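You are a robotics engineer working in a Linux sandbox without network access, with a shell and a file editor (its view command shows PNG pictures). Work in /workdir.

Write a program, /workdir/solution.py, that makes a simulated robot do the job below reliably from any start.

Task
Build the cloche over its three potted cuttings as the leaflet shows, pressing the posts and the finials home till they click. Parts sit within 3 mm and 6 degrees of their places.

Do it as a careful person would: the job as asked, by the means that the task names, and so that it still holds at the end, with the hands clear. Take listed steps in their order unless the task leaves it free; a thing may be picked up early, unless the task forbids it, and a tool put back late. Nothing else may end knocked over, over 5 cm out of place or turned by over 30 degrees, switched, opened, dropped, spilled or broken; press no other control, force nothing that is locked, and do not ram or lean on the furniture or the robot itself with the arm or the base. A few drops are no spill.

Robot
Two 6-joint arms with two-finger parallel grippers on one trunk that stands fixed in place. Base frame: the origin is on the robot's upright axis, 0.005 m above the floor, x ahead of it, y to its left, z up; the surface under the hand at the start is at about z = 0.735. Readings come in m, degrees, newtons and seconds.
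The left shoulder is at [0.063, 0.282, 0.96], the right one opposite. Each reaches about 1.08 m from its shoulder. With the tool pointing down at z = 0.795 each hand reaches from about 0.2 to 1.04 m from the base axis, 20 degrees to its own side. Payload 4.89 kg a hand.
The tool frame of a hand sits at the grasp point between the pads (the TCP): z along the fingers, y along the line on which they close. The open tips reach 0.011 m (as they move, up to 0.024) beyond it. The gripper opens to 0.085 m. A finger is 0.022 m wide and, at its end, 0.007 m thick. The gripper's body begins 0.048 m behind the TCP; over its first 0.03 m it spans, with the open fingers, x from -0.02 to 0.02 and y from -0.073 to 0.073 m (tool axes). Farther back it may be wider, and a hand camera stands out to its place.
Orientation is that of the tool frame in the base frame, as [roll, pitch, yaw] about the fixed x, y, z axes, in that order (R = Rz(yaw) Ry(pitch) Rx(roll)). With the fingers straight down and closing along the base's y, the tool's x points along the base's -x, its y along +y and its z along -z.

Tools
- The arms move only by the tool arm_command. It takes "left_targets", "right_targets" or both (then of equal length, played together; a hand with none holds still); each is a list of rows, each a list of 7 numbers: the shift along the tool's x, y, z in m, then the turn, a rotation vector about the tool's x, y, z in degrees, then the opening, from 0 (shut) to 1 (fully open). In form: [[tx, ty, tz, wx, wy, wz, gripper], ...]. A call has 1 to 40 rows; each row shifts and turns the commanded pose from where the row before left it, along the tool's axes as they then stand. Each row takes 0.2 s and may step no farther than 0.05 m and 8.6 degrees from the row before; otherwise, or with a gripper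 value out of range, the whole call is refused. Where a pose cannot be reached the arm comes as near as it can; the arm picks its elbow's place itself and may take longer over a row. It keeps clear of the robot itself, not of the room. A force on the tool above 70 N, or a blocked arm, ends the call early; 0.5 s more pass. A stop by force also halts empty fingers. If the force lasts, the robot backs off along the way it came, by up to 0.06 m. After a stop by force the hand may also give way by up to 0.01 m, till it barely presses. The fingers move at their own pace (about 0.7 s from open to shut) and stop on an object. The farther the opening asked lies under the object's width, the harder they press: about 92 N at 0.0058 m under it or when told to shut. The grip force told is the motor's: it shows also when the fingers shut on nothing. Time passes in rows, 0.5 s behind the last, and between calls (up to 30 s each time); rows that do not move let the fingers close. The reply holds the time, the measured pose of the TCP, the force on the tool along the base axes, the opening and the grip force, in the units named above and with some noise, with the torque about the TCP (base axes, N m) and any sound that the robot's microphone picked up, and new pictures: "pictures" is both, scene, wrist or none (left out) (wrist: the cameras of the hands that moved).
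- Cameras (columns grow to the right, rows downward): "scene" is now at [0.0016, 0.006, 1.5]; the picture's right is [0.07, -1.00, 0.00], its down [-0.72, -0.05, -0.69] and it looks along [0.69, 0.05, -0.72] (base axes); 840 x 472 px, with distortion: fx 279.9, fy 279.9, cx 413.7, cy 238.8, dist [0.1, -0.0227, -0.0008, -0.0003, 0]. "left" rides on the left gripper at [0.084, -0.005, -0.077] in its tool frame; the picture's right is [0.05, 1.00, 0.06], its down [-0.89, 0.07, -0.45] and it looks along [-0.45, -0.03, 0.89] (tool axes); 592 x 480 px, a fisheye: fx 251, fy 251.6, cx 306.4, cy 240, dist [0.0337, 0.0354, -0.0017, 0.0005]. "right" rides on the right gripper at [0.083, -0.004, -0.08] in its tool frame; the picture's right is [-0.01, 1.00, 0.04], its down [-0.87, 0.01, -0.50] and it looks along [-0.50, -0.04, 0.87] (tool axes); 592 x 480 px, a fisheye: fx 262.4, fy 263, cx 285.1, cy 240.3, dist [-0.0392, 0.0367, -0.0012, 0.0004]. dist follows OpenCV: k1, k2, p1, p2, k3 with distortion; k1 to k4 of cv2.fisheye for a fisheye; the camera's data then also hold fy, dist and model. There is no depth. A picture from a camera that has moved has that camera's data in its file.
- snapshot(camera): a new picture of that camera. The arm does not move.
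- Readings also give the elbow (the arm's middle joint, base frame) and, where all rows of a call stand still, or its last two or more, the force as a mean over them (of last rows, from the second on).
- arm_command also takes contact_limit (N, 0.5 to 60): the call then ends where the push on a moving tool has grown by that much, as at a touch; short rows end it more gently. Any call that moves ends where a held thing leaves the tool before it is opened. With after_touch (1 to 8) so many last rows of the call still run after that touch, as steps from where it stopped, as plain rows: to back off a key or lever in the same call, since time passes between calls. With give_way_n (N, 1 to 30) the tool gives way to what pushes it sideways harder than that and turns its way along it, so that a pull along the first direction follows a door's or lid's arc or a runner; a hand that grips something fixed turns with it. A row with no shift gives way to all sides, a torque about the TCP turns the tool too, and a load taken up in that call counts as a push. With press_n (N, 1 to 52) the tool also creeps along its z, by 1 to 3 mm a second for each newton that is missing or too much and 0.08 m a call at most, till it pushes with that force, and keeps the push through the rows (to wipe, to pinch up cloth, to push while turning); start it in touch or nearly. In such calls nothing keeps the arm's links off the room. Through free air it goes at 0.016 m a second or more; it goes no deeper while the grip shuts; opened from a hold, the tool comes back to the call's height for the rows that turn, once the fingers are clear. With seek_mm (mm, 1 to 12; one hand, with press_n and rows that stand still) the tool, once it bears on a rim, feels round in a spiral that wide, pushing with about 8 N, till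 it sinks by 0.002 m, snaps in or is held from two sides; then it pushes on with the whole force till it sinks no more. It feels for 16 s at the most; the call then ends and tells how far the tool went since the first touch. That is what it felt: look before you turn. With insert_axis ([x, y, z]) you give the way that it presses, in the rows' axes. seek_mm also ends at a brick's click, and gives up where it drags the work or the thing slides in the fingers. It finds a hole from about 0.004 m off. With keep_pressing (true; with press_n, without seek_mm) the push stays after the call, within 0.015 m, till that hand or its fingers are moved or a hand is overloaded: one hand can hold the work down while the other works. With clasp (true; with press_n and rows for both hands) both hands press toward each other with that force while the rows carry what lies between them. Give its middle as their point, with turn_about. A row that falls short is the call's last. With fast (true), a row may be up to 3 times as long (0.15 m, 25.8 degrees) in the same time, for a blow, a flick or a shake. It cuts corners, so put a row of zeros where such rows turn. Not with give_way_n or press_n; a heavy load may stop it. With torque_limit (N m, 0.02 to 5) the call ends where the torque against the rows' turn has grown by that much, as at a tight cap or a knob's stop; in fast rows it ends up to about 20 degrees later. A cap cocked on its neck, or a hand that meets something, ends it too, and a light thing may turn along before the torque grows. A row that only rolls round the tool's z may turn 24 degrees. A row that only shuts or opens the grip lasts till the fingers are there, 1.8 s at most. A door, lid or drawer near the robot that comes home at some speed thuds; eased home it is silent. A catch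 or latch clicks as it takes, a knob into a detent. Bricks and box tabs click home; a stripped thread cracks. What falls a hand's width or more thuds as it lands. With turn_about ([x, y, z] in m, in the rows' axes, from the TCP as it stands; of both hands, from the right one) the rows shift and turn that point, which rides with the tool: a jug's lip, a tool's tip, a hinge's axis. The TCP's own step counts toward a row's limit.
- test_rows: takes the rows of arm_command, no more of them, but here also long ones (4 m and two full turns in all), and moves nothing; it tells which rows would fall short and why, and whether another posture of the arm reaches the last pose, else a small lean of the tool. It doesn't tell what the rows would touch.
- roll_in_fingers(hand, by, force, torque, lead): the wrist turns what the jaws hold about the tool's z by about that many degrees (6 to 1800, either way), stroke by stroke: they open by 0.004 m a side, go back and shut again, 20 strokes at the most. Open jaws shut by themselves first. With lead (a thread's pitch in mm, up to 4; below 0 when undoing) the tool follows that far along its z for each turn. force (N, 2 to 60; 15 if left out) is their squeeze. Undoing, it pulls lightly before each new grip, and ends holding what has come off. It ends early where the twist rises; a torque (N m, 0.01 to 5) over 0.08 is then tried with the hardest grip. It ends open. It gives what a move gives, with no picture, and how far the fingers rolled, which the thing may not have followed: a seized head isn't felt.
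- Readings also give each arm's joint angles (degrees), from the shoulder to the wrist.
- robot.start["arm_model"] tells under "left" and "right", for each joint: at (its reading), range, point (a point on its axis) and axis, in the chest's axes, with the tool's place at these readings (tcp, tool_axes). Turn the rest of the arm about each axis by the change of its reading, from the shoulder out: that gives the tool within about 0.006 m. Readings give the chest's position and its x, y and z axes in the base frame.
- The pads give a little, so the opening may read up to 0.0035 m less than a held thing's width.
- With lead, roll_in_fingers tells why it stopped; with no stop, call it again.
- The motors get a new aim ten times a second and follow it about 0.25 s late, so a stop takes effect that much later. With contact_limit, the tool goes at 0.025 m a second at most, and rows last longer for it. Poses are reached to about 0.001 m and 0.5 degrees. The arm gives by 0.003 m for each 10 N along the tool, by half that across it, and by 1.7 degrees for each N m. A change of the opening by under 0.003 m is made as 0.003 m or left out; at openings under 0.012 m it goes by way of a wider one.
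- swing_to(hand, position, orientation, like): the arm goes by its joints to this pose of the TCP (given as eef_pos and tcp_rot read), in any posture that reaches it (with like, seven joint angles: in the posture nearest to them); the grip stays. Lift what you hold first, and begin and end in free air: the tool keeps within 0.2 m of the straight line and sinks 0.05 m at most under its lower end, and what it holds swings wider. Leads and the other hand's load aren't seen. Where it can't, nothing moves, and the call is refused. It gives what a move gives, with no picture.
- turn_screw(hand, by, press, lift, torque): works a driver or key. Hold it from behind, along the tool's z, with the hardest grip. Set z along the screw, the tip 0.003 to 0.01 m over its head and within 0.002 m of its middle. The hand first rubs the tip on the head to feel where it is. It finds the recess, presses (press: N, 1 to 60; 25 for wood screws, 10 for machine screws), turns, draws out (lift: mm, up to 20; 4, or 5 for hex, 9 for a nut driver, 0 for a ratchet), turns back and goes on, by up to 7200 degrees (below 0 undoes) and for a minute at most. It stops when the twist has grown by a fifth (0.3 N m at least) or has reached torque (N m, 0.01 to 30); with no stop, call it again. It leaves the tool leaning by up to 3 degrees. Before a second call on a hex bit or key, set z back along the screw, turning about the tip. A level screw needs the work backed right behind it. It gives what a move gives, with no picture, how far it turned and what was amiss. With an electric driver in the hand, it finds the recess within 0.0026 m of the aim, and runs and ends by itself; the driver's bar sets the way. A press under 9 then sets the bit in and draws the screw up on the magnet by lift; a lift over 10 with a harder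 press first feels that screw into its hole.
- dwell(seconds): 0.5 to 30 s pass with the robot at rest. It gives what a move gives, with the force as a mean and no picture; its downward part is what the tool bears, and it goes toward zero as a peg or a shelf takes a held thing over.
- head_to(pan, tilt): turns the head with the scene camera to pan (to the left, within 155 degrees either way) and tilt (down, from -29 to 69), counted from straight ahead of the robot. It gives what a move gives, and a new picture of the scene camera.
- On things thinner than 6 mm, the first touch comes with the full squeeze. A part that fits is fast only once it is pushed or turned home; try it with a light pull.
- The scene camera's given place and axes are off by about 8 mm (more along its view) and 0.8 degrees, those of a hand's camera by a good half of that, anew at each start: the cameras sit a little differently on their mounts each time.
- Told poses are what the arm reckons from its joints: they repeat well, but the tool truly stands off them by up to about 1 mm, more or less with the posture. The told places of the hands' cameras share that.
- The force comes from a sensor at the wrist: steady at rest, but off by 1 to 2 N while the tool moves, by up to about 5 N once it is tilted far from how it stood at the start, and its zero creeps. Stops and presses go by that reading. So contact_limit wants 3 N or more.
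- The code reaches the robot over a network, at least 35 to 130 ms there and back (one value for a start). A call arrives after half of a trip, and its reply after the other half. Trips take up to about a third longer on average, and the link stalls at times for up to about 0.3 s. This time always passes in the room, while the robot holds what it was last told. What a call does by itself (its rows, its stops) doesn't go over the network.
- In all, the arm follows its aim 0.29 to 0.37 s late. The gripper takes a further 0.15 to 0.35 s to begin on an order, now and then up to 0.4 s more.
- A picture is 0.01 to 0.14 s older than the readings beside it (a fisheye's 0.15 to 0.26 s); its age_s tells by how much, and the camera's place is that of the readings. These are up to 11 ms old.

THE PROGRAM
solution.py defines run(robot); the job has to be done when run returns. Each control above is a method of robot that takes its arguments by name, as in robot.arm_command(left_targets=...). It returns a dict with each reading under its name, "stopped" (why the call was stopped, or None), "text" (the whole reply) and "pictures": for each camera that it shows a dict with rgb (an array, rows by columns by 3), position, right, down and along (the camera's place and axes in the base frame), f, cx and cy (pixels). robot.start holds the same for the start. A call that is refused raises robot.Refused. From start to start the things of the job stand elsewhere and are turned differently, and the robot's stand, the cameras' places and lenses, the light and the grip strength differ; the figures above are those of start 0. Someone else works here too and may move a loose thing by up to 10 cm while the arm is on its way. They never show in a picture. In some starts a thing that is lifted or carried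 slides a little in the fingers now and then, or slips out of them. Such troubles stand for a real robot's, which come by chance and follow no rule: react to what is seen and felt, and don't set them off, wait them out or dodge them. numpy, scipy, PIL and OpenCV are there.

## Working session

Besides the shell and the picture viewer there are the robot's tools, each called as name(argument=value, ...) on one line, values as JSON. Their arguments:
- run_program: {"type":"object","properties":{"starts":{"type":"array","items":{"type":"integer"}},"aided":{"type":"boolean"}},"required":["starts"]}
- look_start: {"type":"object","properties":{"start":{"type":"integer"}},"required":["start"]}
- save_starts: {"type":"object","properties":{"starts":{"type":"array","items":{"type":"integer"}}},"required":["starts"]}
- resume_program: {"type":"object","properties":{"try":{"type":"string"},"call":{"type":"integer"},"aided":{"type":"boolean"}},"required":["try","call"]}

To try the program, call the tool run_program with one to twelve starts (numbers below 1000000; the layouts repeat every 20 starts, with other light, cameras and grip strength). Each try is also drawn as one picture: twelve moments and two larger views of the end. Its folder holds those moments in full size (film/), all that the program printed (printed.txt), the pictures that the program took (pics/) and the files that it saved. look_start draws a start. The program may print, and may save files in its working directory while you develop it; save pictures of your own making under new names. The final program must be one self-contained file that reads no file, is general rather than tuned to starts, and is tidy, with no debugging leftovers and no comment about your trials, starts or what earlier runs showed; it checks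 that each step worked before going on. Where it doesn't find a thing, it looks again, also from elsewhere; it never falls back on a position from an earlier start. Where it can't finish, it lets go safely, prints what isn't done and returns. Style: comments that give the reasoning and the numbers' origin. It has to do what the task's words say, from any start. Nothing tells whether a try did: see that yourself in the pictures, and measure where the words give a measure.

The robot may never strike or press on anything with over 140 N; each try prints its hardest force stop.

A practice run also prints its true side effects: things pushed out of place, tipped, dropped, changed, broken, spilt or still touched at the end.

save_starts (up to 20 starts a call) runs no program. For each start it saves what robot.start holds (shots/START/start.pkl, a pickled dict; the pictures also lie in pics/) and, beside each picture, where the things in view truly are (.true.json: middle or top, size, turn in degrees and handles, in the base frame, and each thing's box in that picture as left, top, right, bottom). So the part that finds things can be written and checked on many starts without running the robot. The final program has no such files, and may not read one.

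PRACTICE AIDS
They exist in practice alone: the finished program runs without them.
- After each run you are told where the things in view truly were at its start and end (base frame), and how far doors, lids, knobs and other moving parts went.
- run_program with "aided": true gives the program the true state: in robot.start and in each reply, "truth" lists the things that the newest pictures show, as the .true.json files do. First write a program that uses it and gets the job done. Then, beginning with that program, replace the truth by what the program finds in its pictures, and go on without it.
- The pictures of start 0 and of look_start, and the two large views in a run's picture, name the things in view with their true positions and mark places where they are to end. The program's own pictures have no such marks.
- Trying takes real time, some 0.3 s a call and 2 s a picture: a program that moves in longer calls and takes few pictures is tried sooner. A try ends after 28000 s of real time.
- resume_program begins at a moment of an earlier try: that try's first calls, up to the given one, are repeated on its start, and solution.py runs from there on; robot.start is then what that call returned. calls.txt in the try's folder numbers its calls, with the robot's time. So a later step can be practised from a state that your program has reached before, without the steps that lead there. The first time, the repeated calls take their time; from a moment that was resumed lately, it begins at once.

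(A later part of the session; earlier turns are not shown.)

View /workdir/pics/all0.png

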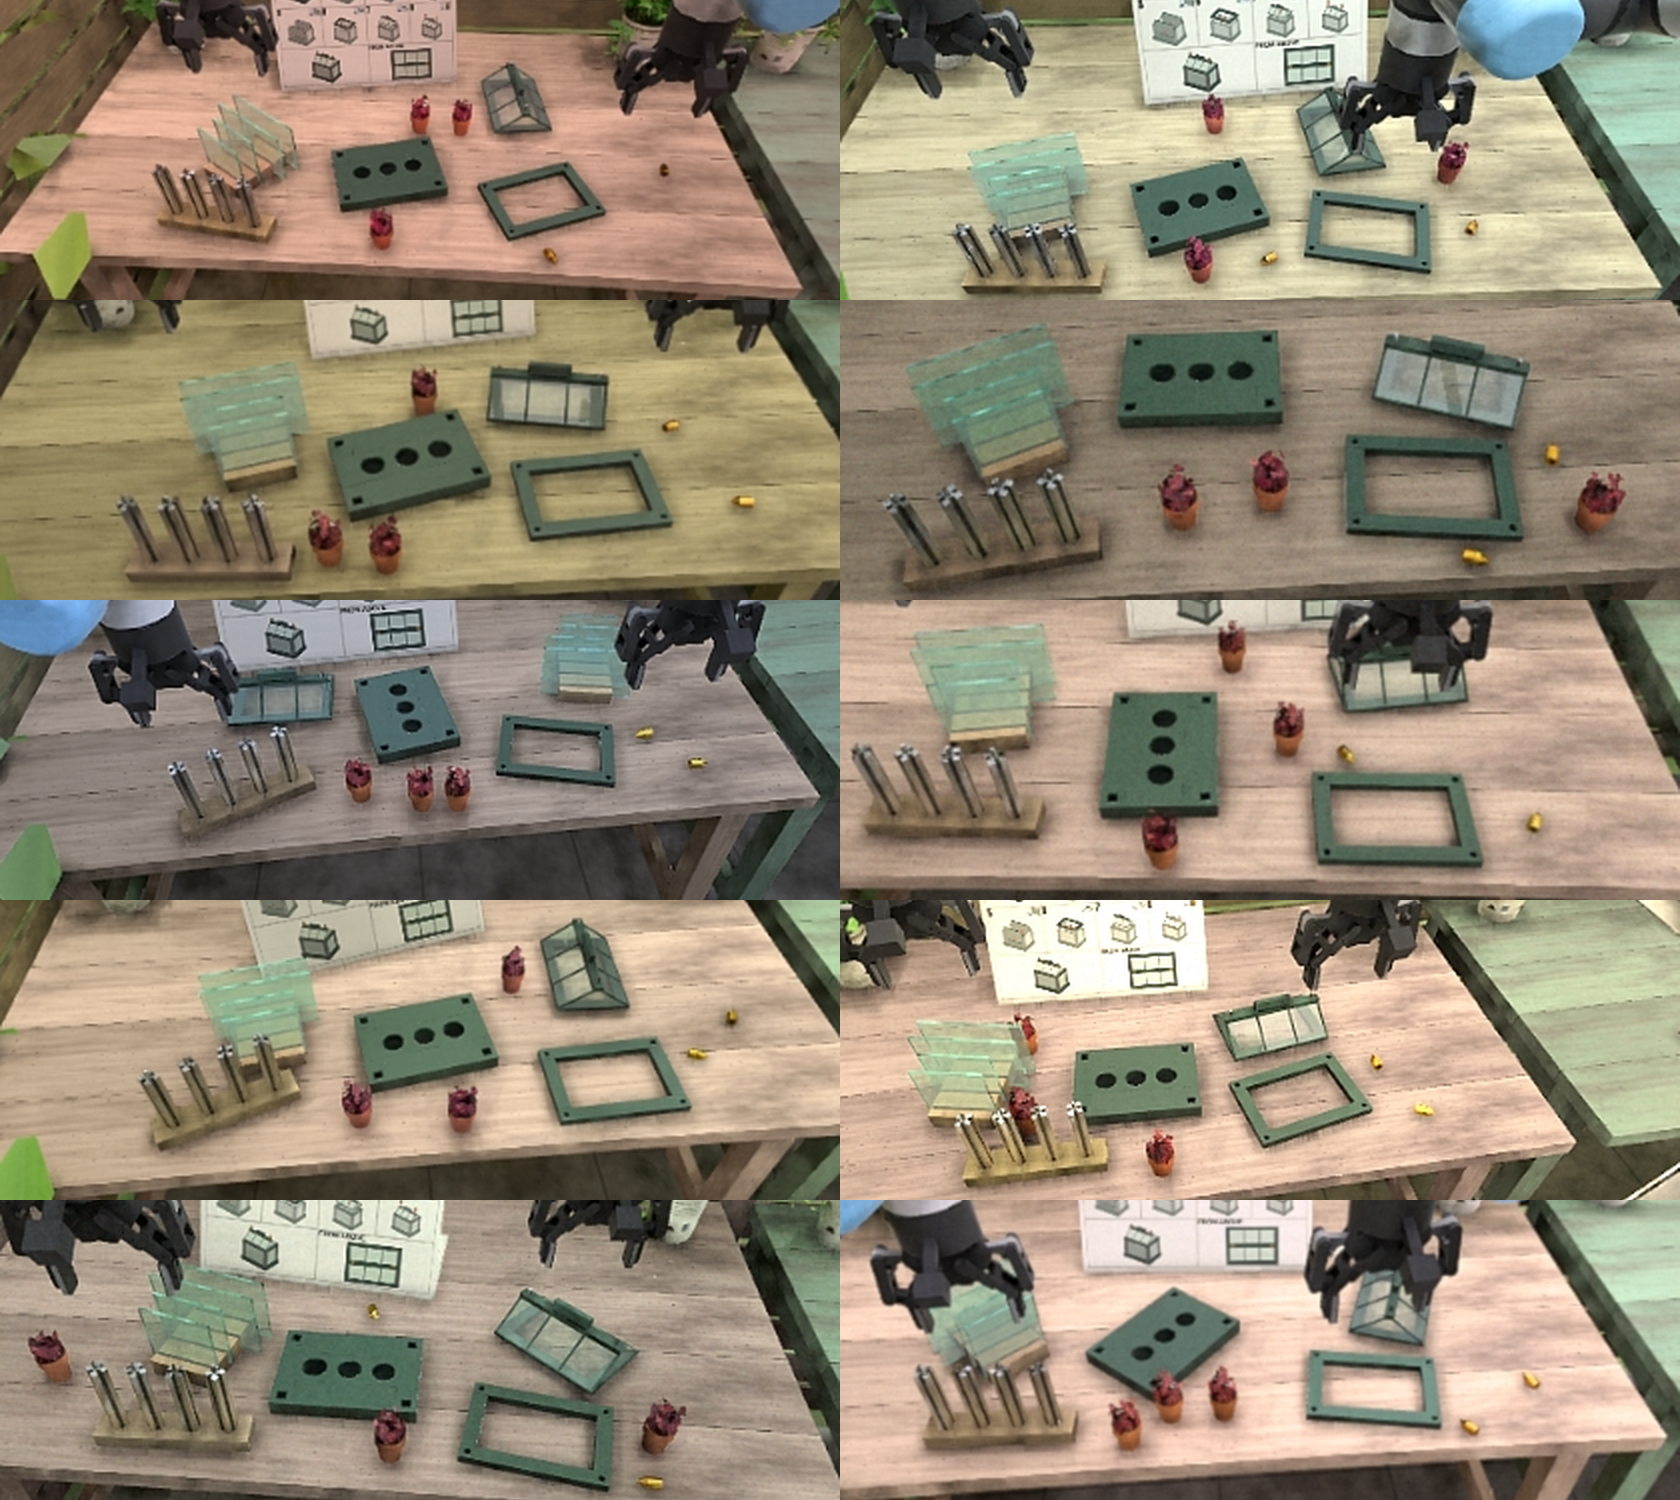

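View /workdir/pics/all1.png

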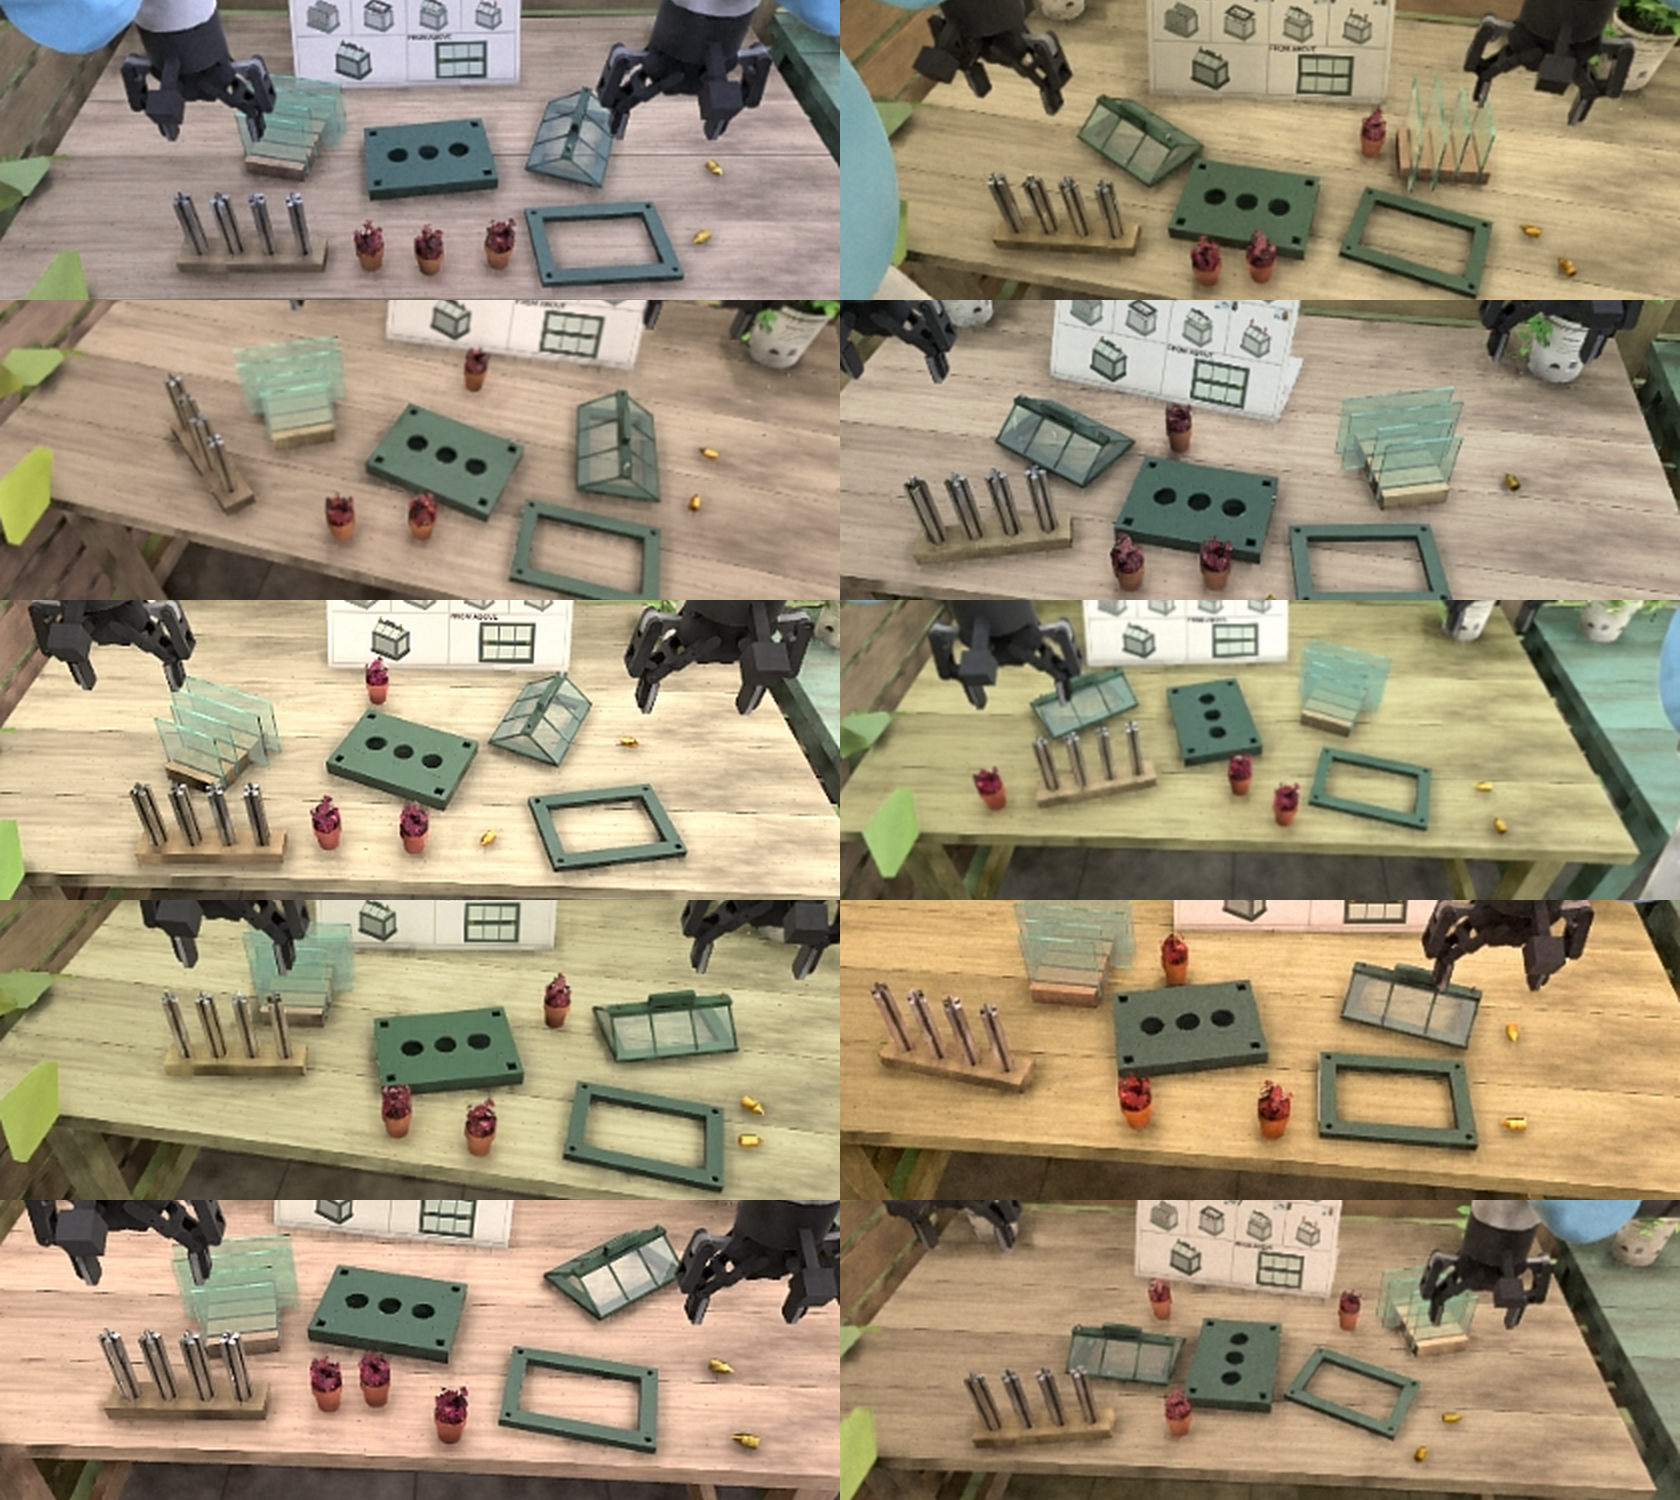

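```bash
cd /workdir; mkdir -p dev; cat > dev/lib0.py <<'E'
import pickle, time
import numpy as np, cv2
from scipy.spatial.transform import Rotation as Rot

def unit(v):
    v=np.asarray(v,float); return v/np.linalg.norm(v)
def Rz(a): return Rot.from_euler('z',a,degrees=True).as_matrix()
def Ry(a): return Rot.from_euler('y',a,degrees=True).as_matrix()
def Rx(a): return Rot.from_euler('x',a,degrees=True).as_matrix()
DOWN=np.diag([-1.,1,-1])
def down(yaw=0,pitch=0):
    "pitch>0: fingers point ahead (away from the camera side)"
    return Rz(yaw)@Ry(-pitch)@DOWN

class Cam:
    def __init__(s,p):
        s.rgb=p.get('rgb'); s.pos=np.array(p['position'],float)
        R=np.array([p['right'],p['down'],p['along']],float)
        u,_,vt=np.linalg.svd(R); s.R=u@vt
        s.K=np.array([[p['f'],0,p['cx']],[0,p['fy'],p['cy']],[0,0,1.]]); s.D=np.array(p['dist'],float); s.fish=p['model']=='fisheye'
    def proj(s,P):
        P=np.asarray(P,float); q=(P-s.pos)@s.R.T
        x,y,z=q[...,0],q[...,1],q[...,2]; D=s.D
        if s.fish:
            r=np.hypot(x,y)+1e-12; t=np.arctan2(r,z); t2=t*t
            k=t*(1+t2*(D[0]+t2*(D[1]+t2*(D[2]+t2*D[3]))))/r; a,b=x*k,y*k
        else:
            x=x/z;y=y/z;r2=x*x+y*y;k=1+r2*(D[0]+r2*(D[1]+r2*D[4]))
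            a=x*k+2*D[2]*x*y+D[3]*(r2+2*x*x); b=y*k+D[2]*(r2+2*y*y)+2*D[3]*x*y
        return np.stack([s.K[0,0]*a+s.K[0,2],s.K[1,1]*b+s.K[1,2]],-1)
    def ray(s,uv):
        uv=np.asarray(uv,float); p=uv.reshape(-1,1,2)
        n=(cv2.fisheye.undistortPoints(p,s.K,s.D) if s.fish else cv2.undistortPoints(p,s.K,s.D)).reshape(-1,2)
        d=np.c_[n,np.ones(len(n))]@s.R; d/=np.linalg.norm(d,axis=1)[:,None]
        return d.reshape(uv.shape[:-1]+(3,))
    def onz(s,uv,z):
        d=s.ray(uv); return s.pos+d*((z-s.pos[2])/d[...,2])[...,None]

class Arm:
    def __init__(s,robot,side):
        s.robot=robot; s.side=side; s.take(robot.start); s.cp,s.cR=s.p,s.R; s.g=min(1,s.w/0.085)
    def take(s,r):
        s.r=r; s.p=np.array(r[s.side+'_eef_pos']); s.R=Rot.from_euler('xyz',r[s.side+'_tcp_rot'],degrees=True).as_matrix()
        s.w=r[s.side+'_width']; s.F=np.array(r[s.side+'_wrist_force'])
    def rows(s,p,R,g,step=0.045,turn=8.):
        rv=Rot.from_matrix(s.cR.T@R).as_rotvec(degrees=True)
        n=int(max(1,np.ceil(np.linalg.norm(p-s.cp)/step),np.ceil(np.linalg.norm(rv)/turn)))
        out=[];Rc=s.cR;d=(p-s.cp)/n;dR=Rot.from_rotvec(rv/n,degrees=True).as_matrix()
        for i in range(n):
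            out.append([*map(float,Rc.T@d),*map(float,rv/n),float(g)]);Rc=Rc@dR
        return out
    def go(s,p=None,R=None,g=None,step=0.045,hold=0,pic=None,v=False,**kw):
        p=s.cp if p is None else np.array(p,float); R=s.cR if R is None else R; g=s.g if g is None else g
        rows=s.rows(p,R,g,step)+[[0,0,0,0,0,0,g]]*hold
        while rows:
            k=dict(kw)
            if pic and len(rows)<=40: k['pictures']=pic
            r=s.robot.arm_command(**{s.side+'_targets':rows[:40]},**k); rows=rows[40:]; s.take(r)
            if r['stopped']: break
        s.cp,s.cR,s.g=p,R,g
        if v or r['stopped']: print('GO',np.round(p,4),kw,'\n',brief(r,s.side))
        if r['stopped'] or 'press_n' in kw: s.cp,s.cR=s.p,s.R
        return r
def brief(r,side):
    o='left' if side=='right' else 'right'
    return ' | '.join(l for l in r['text'].split('\n') if not l.startswith((o+'_','chest','head',side+'_elbow',side+'_joint')))
E
cat > dev/e1.py <<'E'
def run(robot):
    L=Arm(robot,'left');R=Arm(robot,'right')
    T=robot.start['truth']
    print(T)
    r=L.go([0.85,0.13,0.98],down(0,35),pic='wrist',v=True,hold=2)
    print(r.keys()); print(r['text'])
    L.go([0.93,0.13,0.92],down(0,45),pic='wrist',v=True,hold=2)
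    L.go([0.93,0.19,0.94],down(0,45),pic='wrist',v=True,hold=2)
    L.go([0.93,0.07,0.94],down(0,45),pic='wrist',v=True,hold=2)
    L.go([0.727,0.09,0.92],down(16))
    L.go([0.76,0.10,0.80],down(16),pic='wrist',hold=2)
    L.go([0.727,0.09,0.92],down(16))
    L.go([0.64,0.37,0.90],down(0),pic='wrist',hold=2)
    L.go([0.52,0.37,0.90],down(0,20))
    L.go([0.53,0.38,0.80],down(0,30),pic='wrist',hold=2)
    L.go([0.52,0.37,0.92],down(0,20))
    L.go([0.72,0.36,0.90],down(-35),pic='wrist',hold=2)
    L.go([0.75,0.38,0.88],down(55),pic='wrist',hold=2)
    R.go([0.72,-0.18,0.80],down(22),pic='wrist',hold=2)
    R.go([0.58,-0.197,0.765],down(0),pic='wrist',hold=2)
    R.go([0.565,-0.215,0.765],down(-64),pic='wrist',hold=2)
    R.go([0.75,-0.2,0.88],down(8))
    R.go([0.92,-0.17,0.85],down(8),pic='wrist',hold=2)
    R.go([0.95,-0.15,0.85],down(98),pic='wrist',hold=2)
    R.go([0.96,-0.25,0.80],down(98,15),pic='wrist',hold=2)
    R.go([0.8,-0.3,0.95],down(0))
E
cat dev/lib0.py dev/e1.py > solution.py
python3 -c "
import sys;sys.path.insert(0,'dev')
from lib0 import *
d=pickle.load(open('shots/0/start.pkl','rb'));c=Cam(d['pictures']['scene'])
print(c.onz([[349,199],[437,195]],0.735))
"
```

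```text
[[ 0.95957079  0.35363887  0.735     ]
 [ 1.01544474 -0.02956852  0.735     ]]
```

```bash
cd /workdir; python3 - <<'E'
s=open('dev/e1.py').read()
s=s.replace("[0.85,0.13,0.98],down(0,35)","[0.9,0.15,0.96],down(8,35)").replace("[0.93,0.13,0.92],down(0,45)","[0.95,0.16,0.86],down(8,40)").replace("[0.93,0.19,0.94],down(0,45)","[0.97,0.25,0.91],down(8,40)").replace("[0.93,0.07,0.94],down(0,45)","[0.99,0.07,0.91],down(8,40)")
open('dev/e1.py','w').write(s)
E
cat dev/lib0.py dev/e1.py > solution.py
```

```text
(no output)
```

run_program(starts=[0], aided=true)

```text
start 0: the program ran to its end; ended at 45 s after 21 calls; force stops 0; side effects: none; picture: runs/003_start0/film.png
truly, at the start (base frame, m): cloche base middle [0.727, 0.09, 0.747], turned -74.0 degrees; potted coleus cutting middle [0.866, 0.036, 0.776], turned -39.0 degrees; potted coleus cutting middle [0.569, 0.085, 0.776], turned -111.0 degrees; potted coleus cutting middle [0.865, -0.049, 0.776], turned -126.0 degrees; short acrylic pane middle [0.693, 0.383, 0.793], turned 55.0 degrees; short acrylic pane middle [0.72, 0.364, 0.793], turned 55.0 degrees; long acrylic pane middle [0.748, 0.345, 0.793], turned 55.0 degrees; long acrylic pane middle [0.775, 0.326, 0.793], turned 55.0 degrees; cloche top frame middle [0.685, -0.192, 0.742], turned -68.0 degrees; cloche roof middle [0.952, -0.165, 0.773], turned -172.0 degrees; grooved post middle [0.602, 0.443, 0.806], turned 163.0 degrees; grooved post middle [0.596, 0.396, 0.806], turned 167.0 degrees; grooved post middle [0.589, 0.35, 0.806], turned -126.0 degrees; grooved post middle [0.582, 0.304, 0.806], turned 105.0 degrees; brass finial middle [0.557, -0.197, 0.742], turned -154.0 degrees; brass finial middle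 [0.777, -0.431, 0.742], turned -10.0 degrees
truly, at the end (base frame, m): cloche base middle [0.727, 0.09, 0.747], turned -74.0 degrees; potted coleus cutting middle [0.866, 0.036, 0.776], turned -39.0 degrees; potted coleus cutting middle [0.569, 0.085, 0.776], turned -111.0 degrees; potted coleus cutting middle [0.865, -0.049, 0.776], turned -126.0 degrees; short acrylic pane middle [0.693, 0.383, 0.793], turned 55.0 degrees; short acrylic pane middle [0.72, 0.364, 0.793], turned 55.0 degrees; long acrylic pane middle [0.748, 0.345, 0.793], turned 55.0 degrees; long acrylic pane middle [0.775, 0.326, 0.793], turned 55.0 degrees; cloche top frame middle [0.685, -0.192, 0.742], turned -68.0 degrees; cloche roof middle [0.952, -0.165, 0.773], turned -172.0 degrees; grooved post middle [0.602, 0.443, 0.806], turned 163.0 degrees; grooved post middle [0.596, 0.396, 0.806], turned 167.0 degrees; grooved post middle [0.589, 0.35, 0.806], turned -126.0 degrees; grooved post middle [0.582, 0.304, 0.806], turned 105.0 degrees; brass finial middle [0.557, -0.197, 0.742], turned -154.0 degrees; brass finial middle [0.777, -0.431, 0.742], turned -10.0 degrees
.03, 0.05, 0.3] | left_torque: [0.0, -0.09, 0.0] | left_width: 0.0851 | left_grip_force: 0.0 | left joints allow a turn about the tool's z of: [190.0, -150.0]
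dict_keys(['stopped', 'text', 't', 'left_eef_pos', 'left_tcp_rot', 'left_wrist_force', 'left_mean force', 'left_torque', 'left_width', 'left_grip_force', 'left_joint angles', 'left_elbow', 'right_eef_pos', 'right_tcp_rot', 'right_wrist_force', 'right_mean force', 'right_torque', 'right_width', 'right_grip_force', 'right_joint angles', 'right_elbow', "left joints allow a turn about the tool's z of", 'chest position', 'chest axes', 'head pan, tilt', 'truth', 'pictures'])
t: 2.7
left_eef_pos: [0.9001, 0.1497, 0.9603]
left_tcp_rot: [-179.7, 34.9, -171.7]
left_wrist_force: [-0.6, 0.0, -0.4]
left_mean force: [0.03, 0.05, 0.3]
left_torque: [0.0, -0.09, 0.0]
left_width: 0.0851
left_grip_force: 0.0
left_joint angles: [12.2, 45.6, 0.0, 67.5, 146.3, 101.3, 17.0]
left_elbow: [0.355, 0.3489, 1.2568]
right_eef_pos: [0.6191, -0.303, 1.0146]
right_tcp_rot: [180.0, 0.0, -179.8]
right_wrist_force: [-0.5, 0.1, 0.2]
right_mean force: [-0.49, 0.24, 0.32]
right_torque: [-0.02, -0.08, 0.0]
right_width: 0.0851
right_grip_force: 0.1
right_joint angles: [-1.7, 11.2, 0.0, 96.7, 107.9, 90.0, -2.0]
right_elbow: [0.143, -0.4159, 1.377]
left joints allow a turn about the tool's z of: [190.0, -150.0]
chest position: [0.0002, -0.0002, 0.96]
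chest axes: [[1.0, -0.0001, -0.0001], [0.0001, 1.0, 0.0], [0.0001, 0.0, 1.0]]
head pan, tilt: [3.9, 46.0]
GO [0.95 0.16 0.86] {} 
 t: 4.4 | left_eef_pos: [0.9499, 0.1599, 0.8601] | left_tcp_rot: [-179.9, 40.0, -171.8] | left_wrist_force: [-0.9, 0.2, 0.1] | left_mean force: [-0.14, 0.36, -0.02] | left_torque: [-0.04, -0.1, -0.01] | left_width: 0.0851 | left_grip_force: 0.2 | left joints allow a turn about the tool's z of: [190.0, -160.0]
GO [0.97 0.25 0.91] {} 
 t: 6.1 | left_eef_pos: [0.9699, 0.2496, 0.9101] | left_tcp_rot: [-179.9, 40.0, -171.8] | left_wrist_force: [-0.6, -0.6, -0.3] | left_mean force: [-0.58, -0.36, -0.29] | left_torque: [0.05, -0.1, 0.04] | left_width: 0.0851 | left_grip_force: 0.1 | left joints allow a turn about the tool's z of: [180.0, -160.0]
GO [0.99 0.07 0.91] {} 
 t: 8.3 | left_eef_pos: [0.9895, 0.0697, 0.9103] | left_tcp_rot: [-179.9, 40.0, -171.8] | left_wrist_force: [-0.7, 0.6, -0.1] | left_mean force: [-0.22, 0.31, 0.02] | left_torque: [-0.08, -0.06, -0.06] | left_width: 0.0851 | left_grip_force: 0.1 | left joints allow a turn about the tool's z of: [190.0, -150.0]
```

```bash
cd /workdir; ls runs/003_start0 runs/003_start0/pics runs/003_start0/film; head -c 1000 runs/003_start0/printed.txt; echo; head -3 runs/003_start0/calls.txt; cat > dev/mont.py <<'E'
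import sys
from PIL import Image
def mont(out,files,cols=3,scale=1.0,crop=None):
    ims=[Image.open(f).convert('RGB') for f in files]
    if crop: ims=[i.crop(crop) for i in ims]
    w,h=int(ims[0].width*scale),int(ims[0].height*scale)
    W=Image.new('RGB',(w*cols,h*((len(ims)+cols-1)//cols)))
    for i,im in enumerate(ims): W.paste(im.resize((w,h),Image.LANCZOS),((i%cols)*w,(i//cols)*h))
    W.save(out)
if __name__=='__main__':
    a=sys.argv; crop=None if a[4]=='-' else tuple(map(int,a[4].split(',')))
    mont(a[1],a[5:],int(a[2]),float(a[3]),crop)
E
F=($(ls runs/003_start0/pics/*.png | grep -v 000_)); python3 dev/mont.py pics/m.png 2 1.6 - ${F[@]:0:4}
```

```text
runs/003_start0:
calls.txt
film
film.png
pics
printed.txt
solution.py

runs/003_start0/film:
00_0s.png
01_6s.png
02_6s.png
03_12s.png
04_17s.png
05_22s.png
06_22s.png
07_28s.png
08_36s.png
09_42s.png
10_42s.png
11_45s.png

runs/003_start0/pics:
000_left.json
000_left.png
000_right.json
000_right.png
000_scene.json
000_scene.png
001_left.json
001_left.png
002_left.json
002_left.png
003_left.json
003_left.png
005_left.json
005_left.png
007_left.json
007_left.png
010_left.json
010_left.png
013_left.json
013_left.png
015_left.json
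015_left.png
017_left.json
017_left.png
018_right.json
018_right.png
020_right.json
020_right.png
021_right.json
021_right.png
024_right.json
024_right.png
025_right.json
025_right.png
026_right.json
026_right.png
[{'name': 'cloche base', 'centre': [0.727, 0.09, 0.747], 'size': [0.198, 0.142, 0.024], 'yaw': -74.0, 'tilt': 0, 'foot_top_z': [0.735, 0.759]}, {'name': 'potted coleus cutting', 'centre': [0.866, 0.036, 0.776], 'size': [0.04, 0.04, 0.083], 'yaw': -39.0, 'tilt': 0, 'foot_top_z': [0.735, 0.818]}, {'name': 'potted coleus cutting', 'centre': [0.569, 0.085, 0.776], 'size': [0.04, 0.04, 0.083], 'yaw': -111.0, 'tilt': 0, 'foot_top_z': [0.735, 0.818]}, {'name': 'potted coleus cutting', 'centre': [0.865, -0.049, 0.776], 'size': [0.04, 0.04, 0.083], 'yaw': -126.0, 'tilt': 0, 'foot_top_z': [0.735, 0.818]}, {'name': 'short acrylic pane', 'centre': [0.693, 0.383, 0.793], 'size': [0.103, 0.004, 0.101], 'yaw': 55.0, 'tilt': 0, 'foot_top_z': [0.742, 0.843]}, {'name': 'short acrylic pane', 'centre': [0.72, 0.364, 0.793], 'size': [0.103, 0.004, 0.101], 'yaw': 55.0, 'tilt': 0, 'foot_top_z': [0.742, 0.843]}, {'name': 'long acrylic pane', 'centre': [0.748, 0.345, 0.793], 'size': [0.159, 0.004, 0.101], 'yaw
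1 2.7 s arm_command
2 4.4 s arm_command
3 6.1 s arm_command
```

View /workdir/pics/m.png

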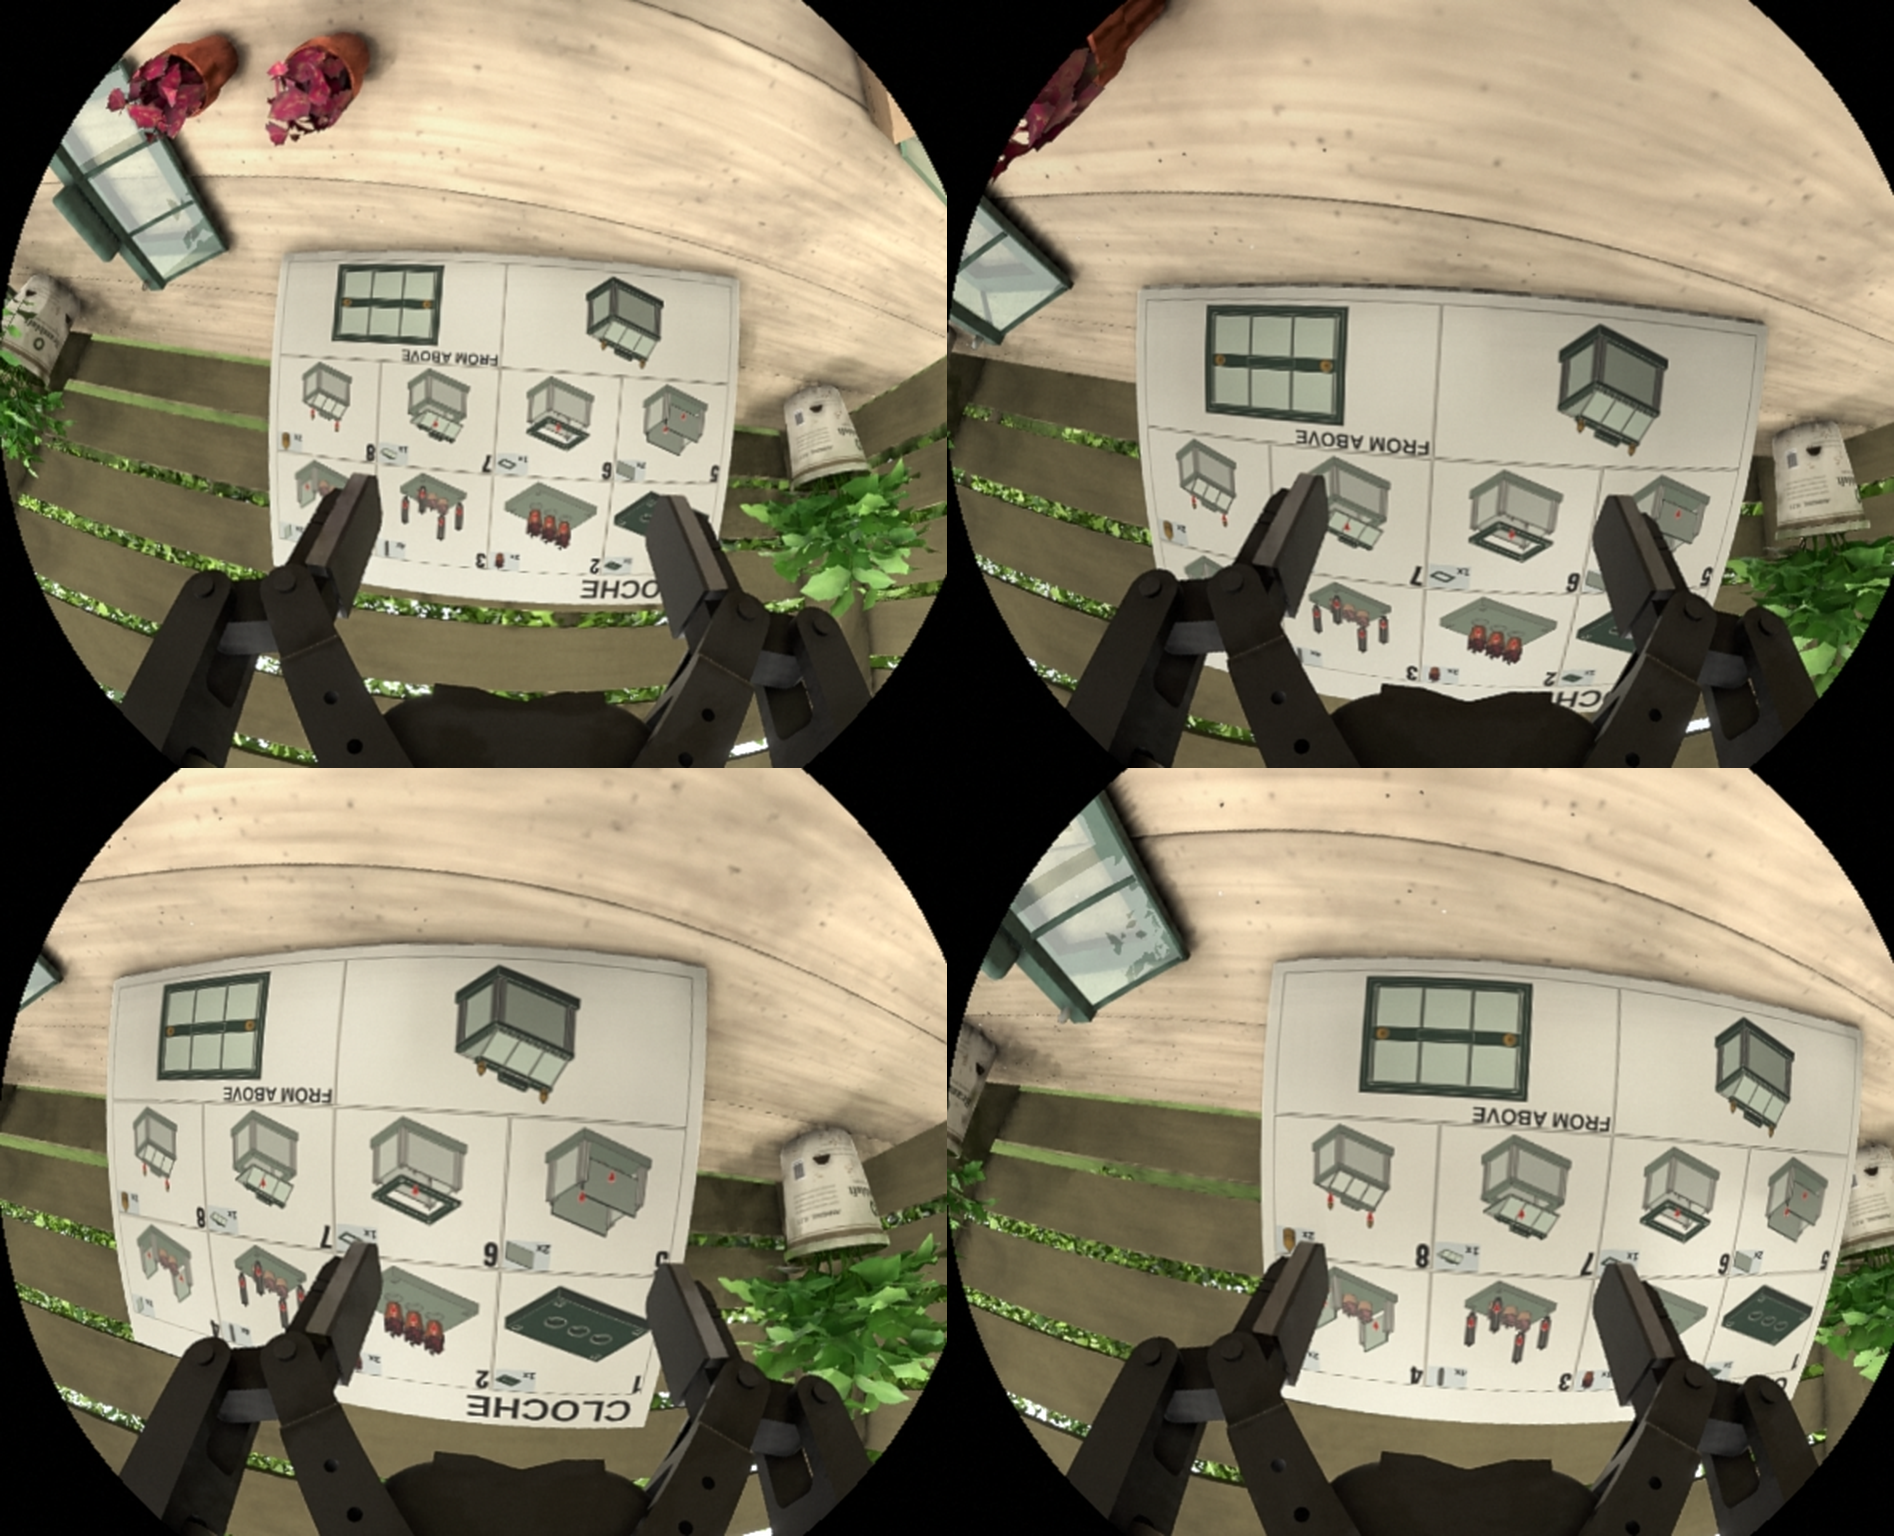

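```bash
cd /workdir; F=($(ls runs/003_start0/pics/*.png | grep -v 000_)); python3 dev/mont.py pics/m.png 3 1.1 - ${F[@]:4:6};  python3 dev/mont.py pics/m2.png 3 1.1 - ${F[@]:10:6}
```

```text
(no output)
```

View /workdir/pics/m.png

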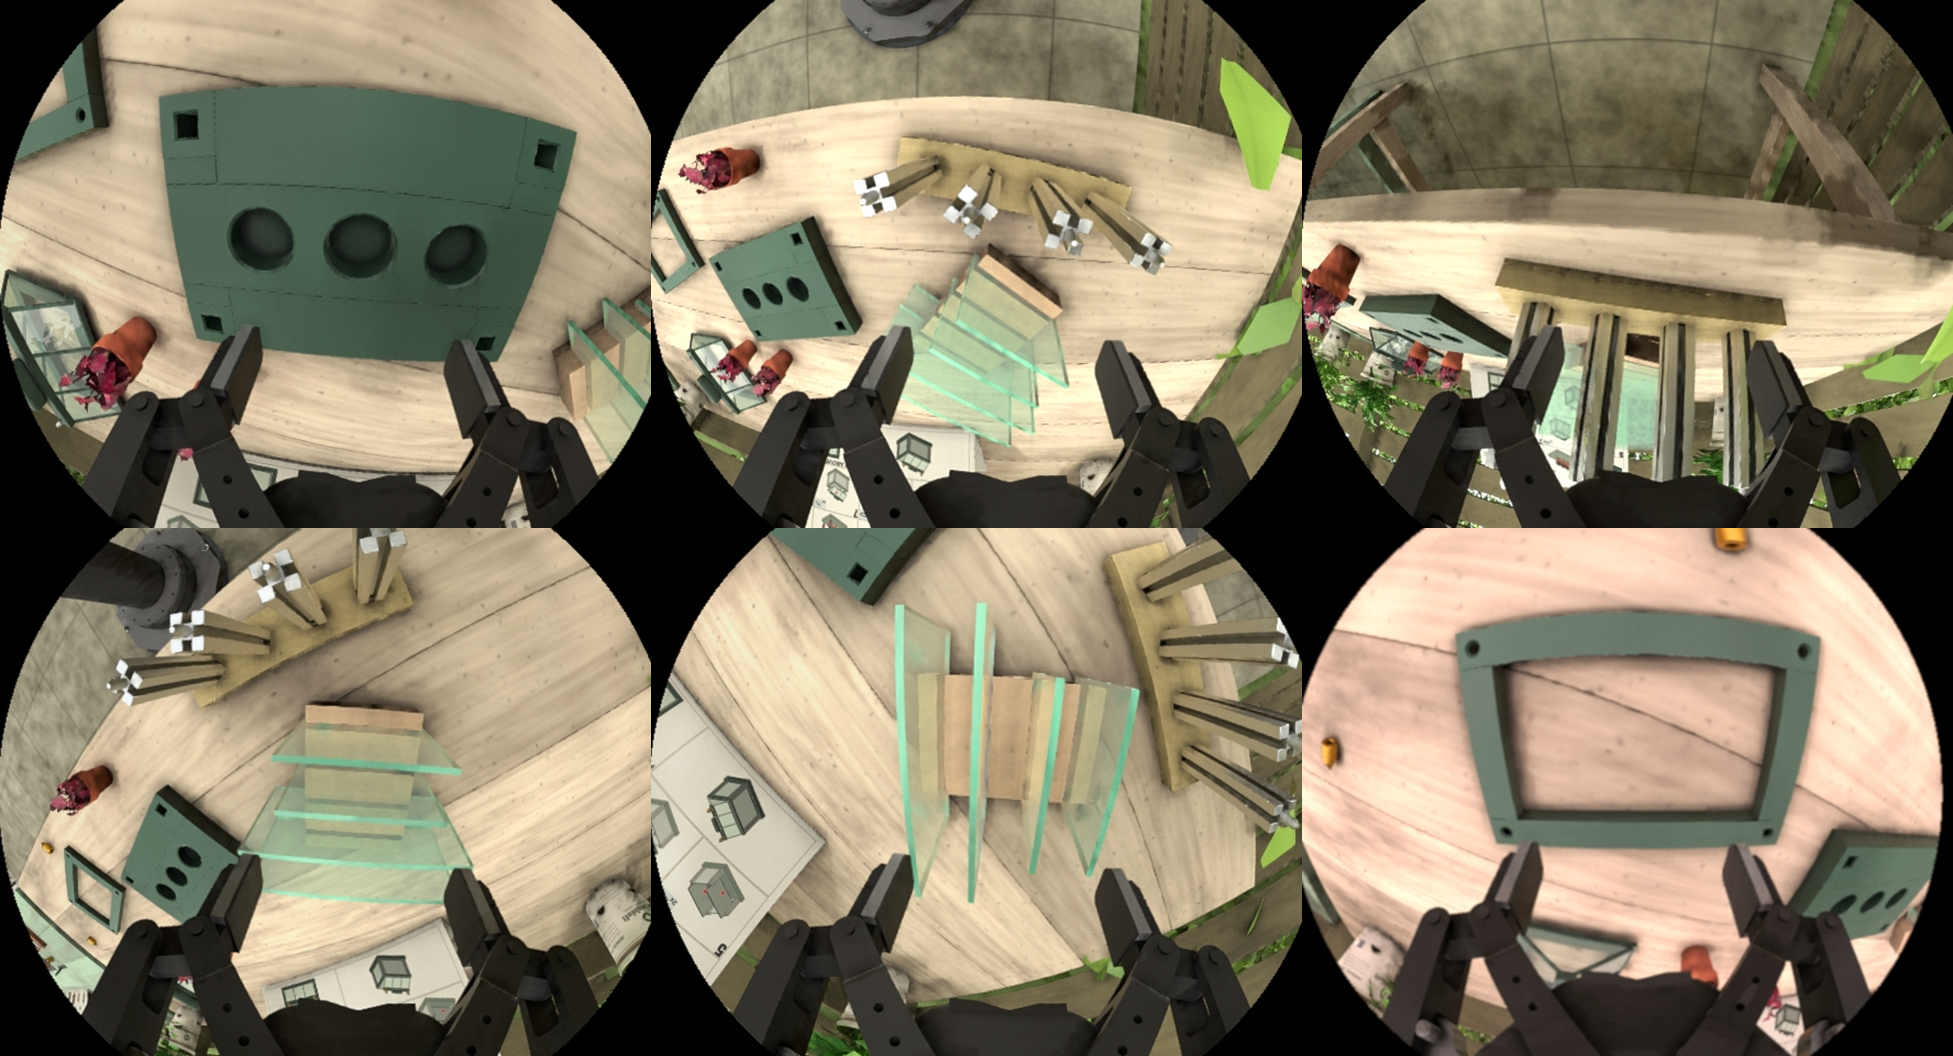

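View /workdir/pics/m2.png

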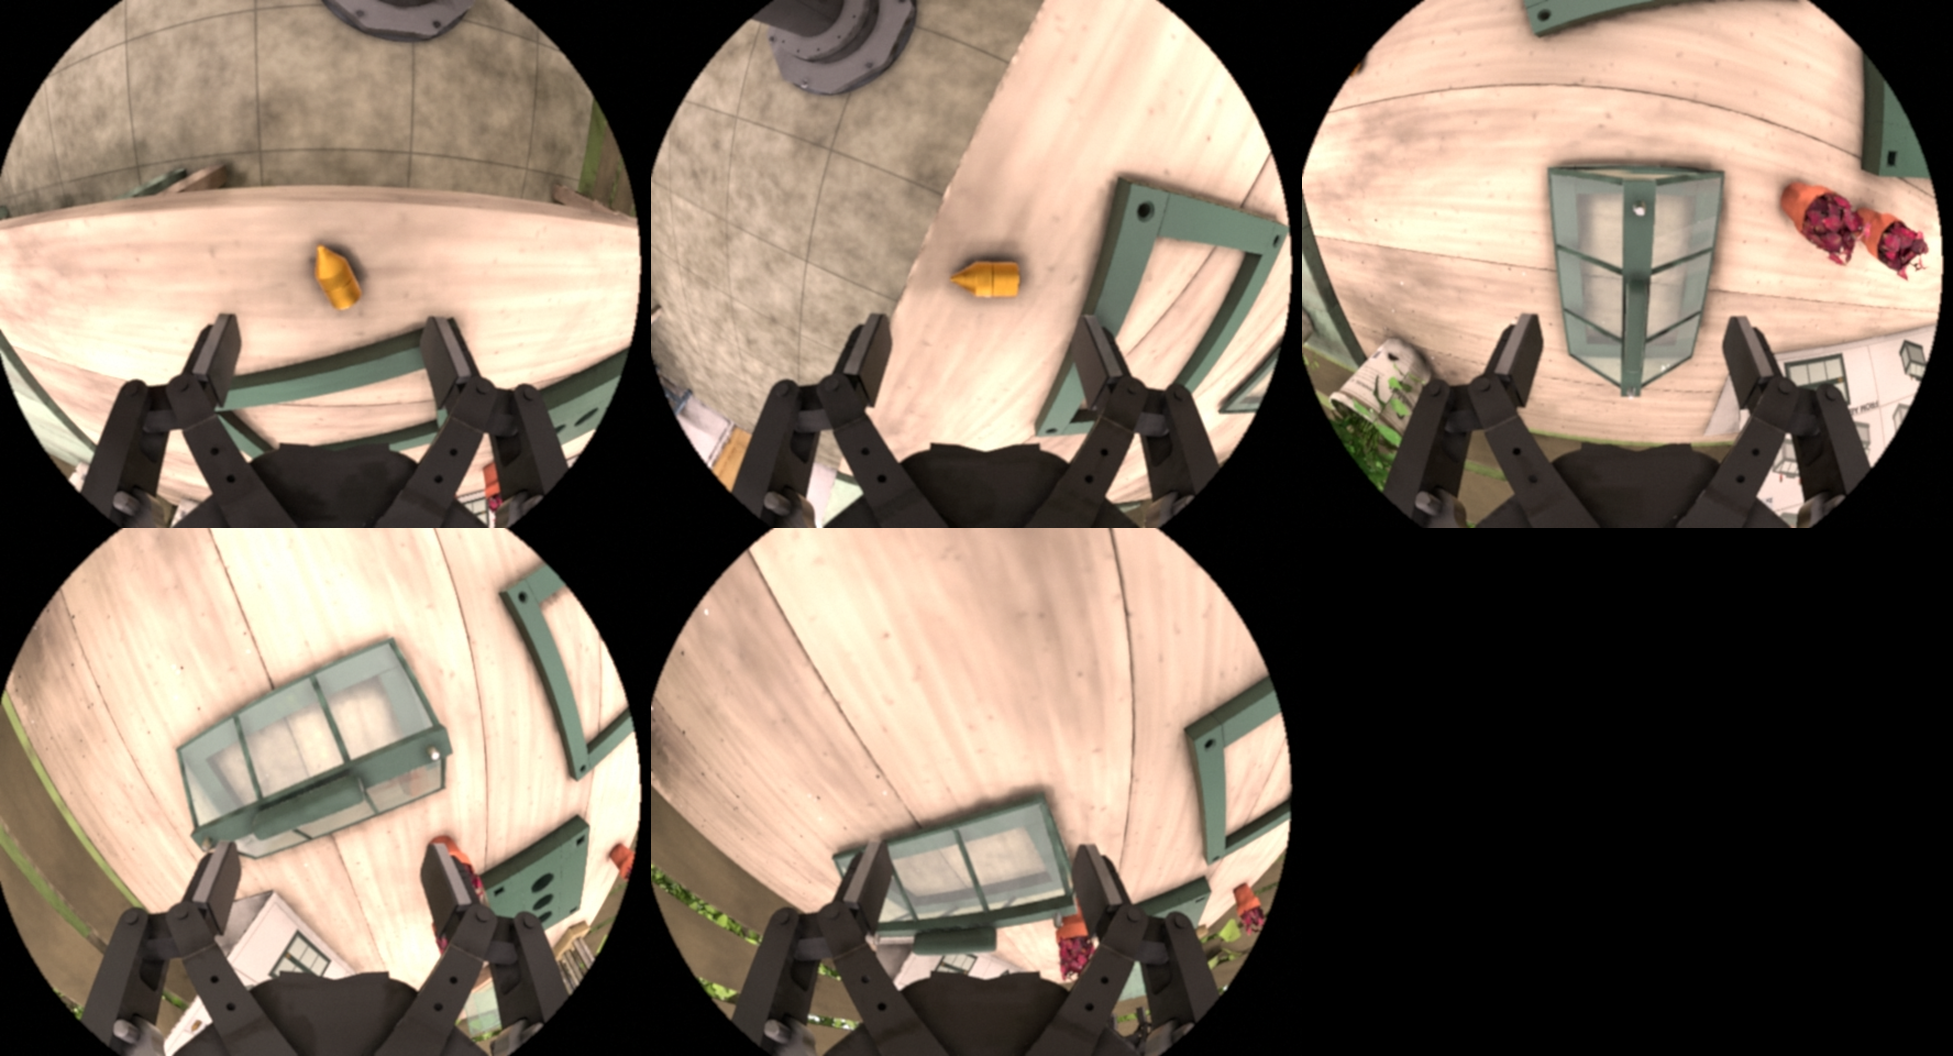

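save_starts(starts=[20,21,22,23,24,25,26,27,28,29,30,31,32,33,34,35,36,37,38,39])

```text
shots/20: start.pkl, pics/000_scene.true.json, pics/000_right.true.json, pics/000_left.true.json
shots/21: start.pkl, pics/000_scene.true.json, pics/000_right.true.json, pics/000_left.true.json
shots/22: start.pkl, pics/000_scene.true.json, pics/000_right.true.json, pics/000_left.true.json
shots/23: start.pkl, pics/000_scene.true.json, pics/000_right.true.json, pics/000_left.true.json
shots/24: start.pkl, pics/000_scene.true.json, pics/000_right.true.json, pics/000_left.true.json
shots/25: start.pkl, pics/000_scene.true.json, pics/000_right.true.json, pics/000_left.true.json
shots/26: start.pkl, pics/000_scene.true.json, pics/000_right.true.json, pics/000_left.true.json
shots/27: start.pkl, pics/000_scene.true.json, pics/000_right.true.json, pics/000_left.true.json
shots/28: start.pkl, pics/000_scene.true.json, pics/000_right.true.json, pics/000_left.true.json
shots/29: start.pkl, pics/000_scene.true.json, pics/000_right.true.json, pics/000_left.true.json
shots/30: start.pkl, pics/000_scene.true.json, pics/000_right.true.json, pics/000_left.true.json
shots/31: start.pkl, pics/000_scene.true.json, pics/000_right.true.json, pics/000_left.true.json
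shots/32: start.pkl, pics/000_scene.true.json, pics/000_right.true.json, pics/000_left.true.json
shots/33: start.pkl, pics/000_scene.true.json, pics/000_right.true.json, pics/000_left.true.json
shots/34: start.pkl, pics/000_scene.true.json, pics/000_right.true.json, pics/000_left.true.json
shots/35: start.pkl, pics/000_scene.true.json, pics/000_right.true.json, pics/000_left.true.json
shots/36: start.pkl, pics/000_scene.true.json, pics/000_right.true.json, pics/000_left.true.json
shots/37: start.pkl, pics/000_scene.true.json, pics/000_right.true.json, pics/000_left.true.json
shots/38: start.pkl, pics/000_scene.true.json, pics/000_right.true.json, pics/000_left.true.json
shots/39: start.pkl, pics/000_scene.true.json, pics/000_right.true.json, pics/000_left.true.json
```

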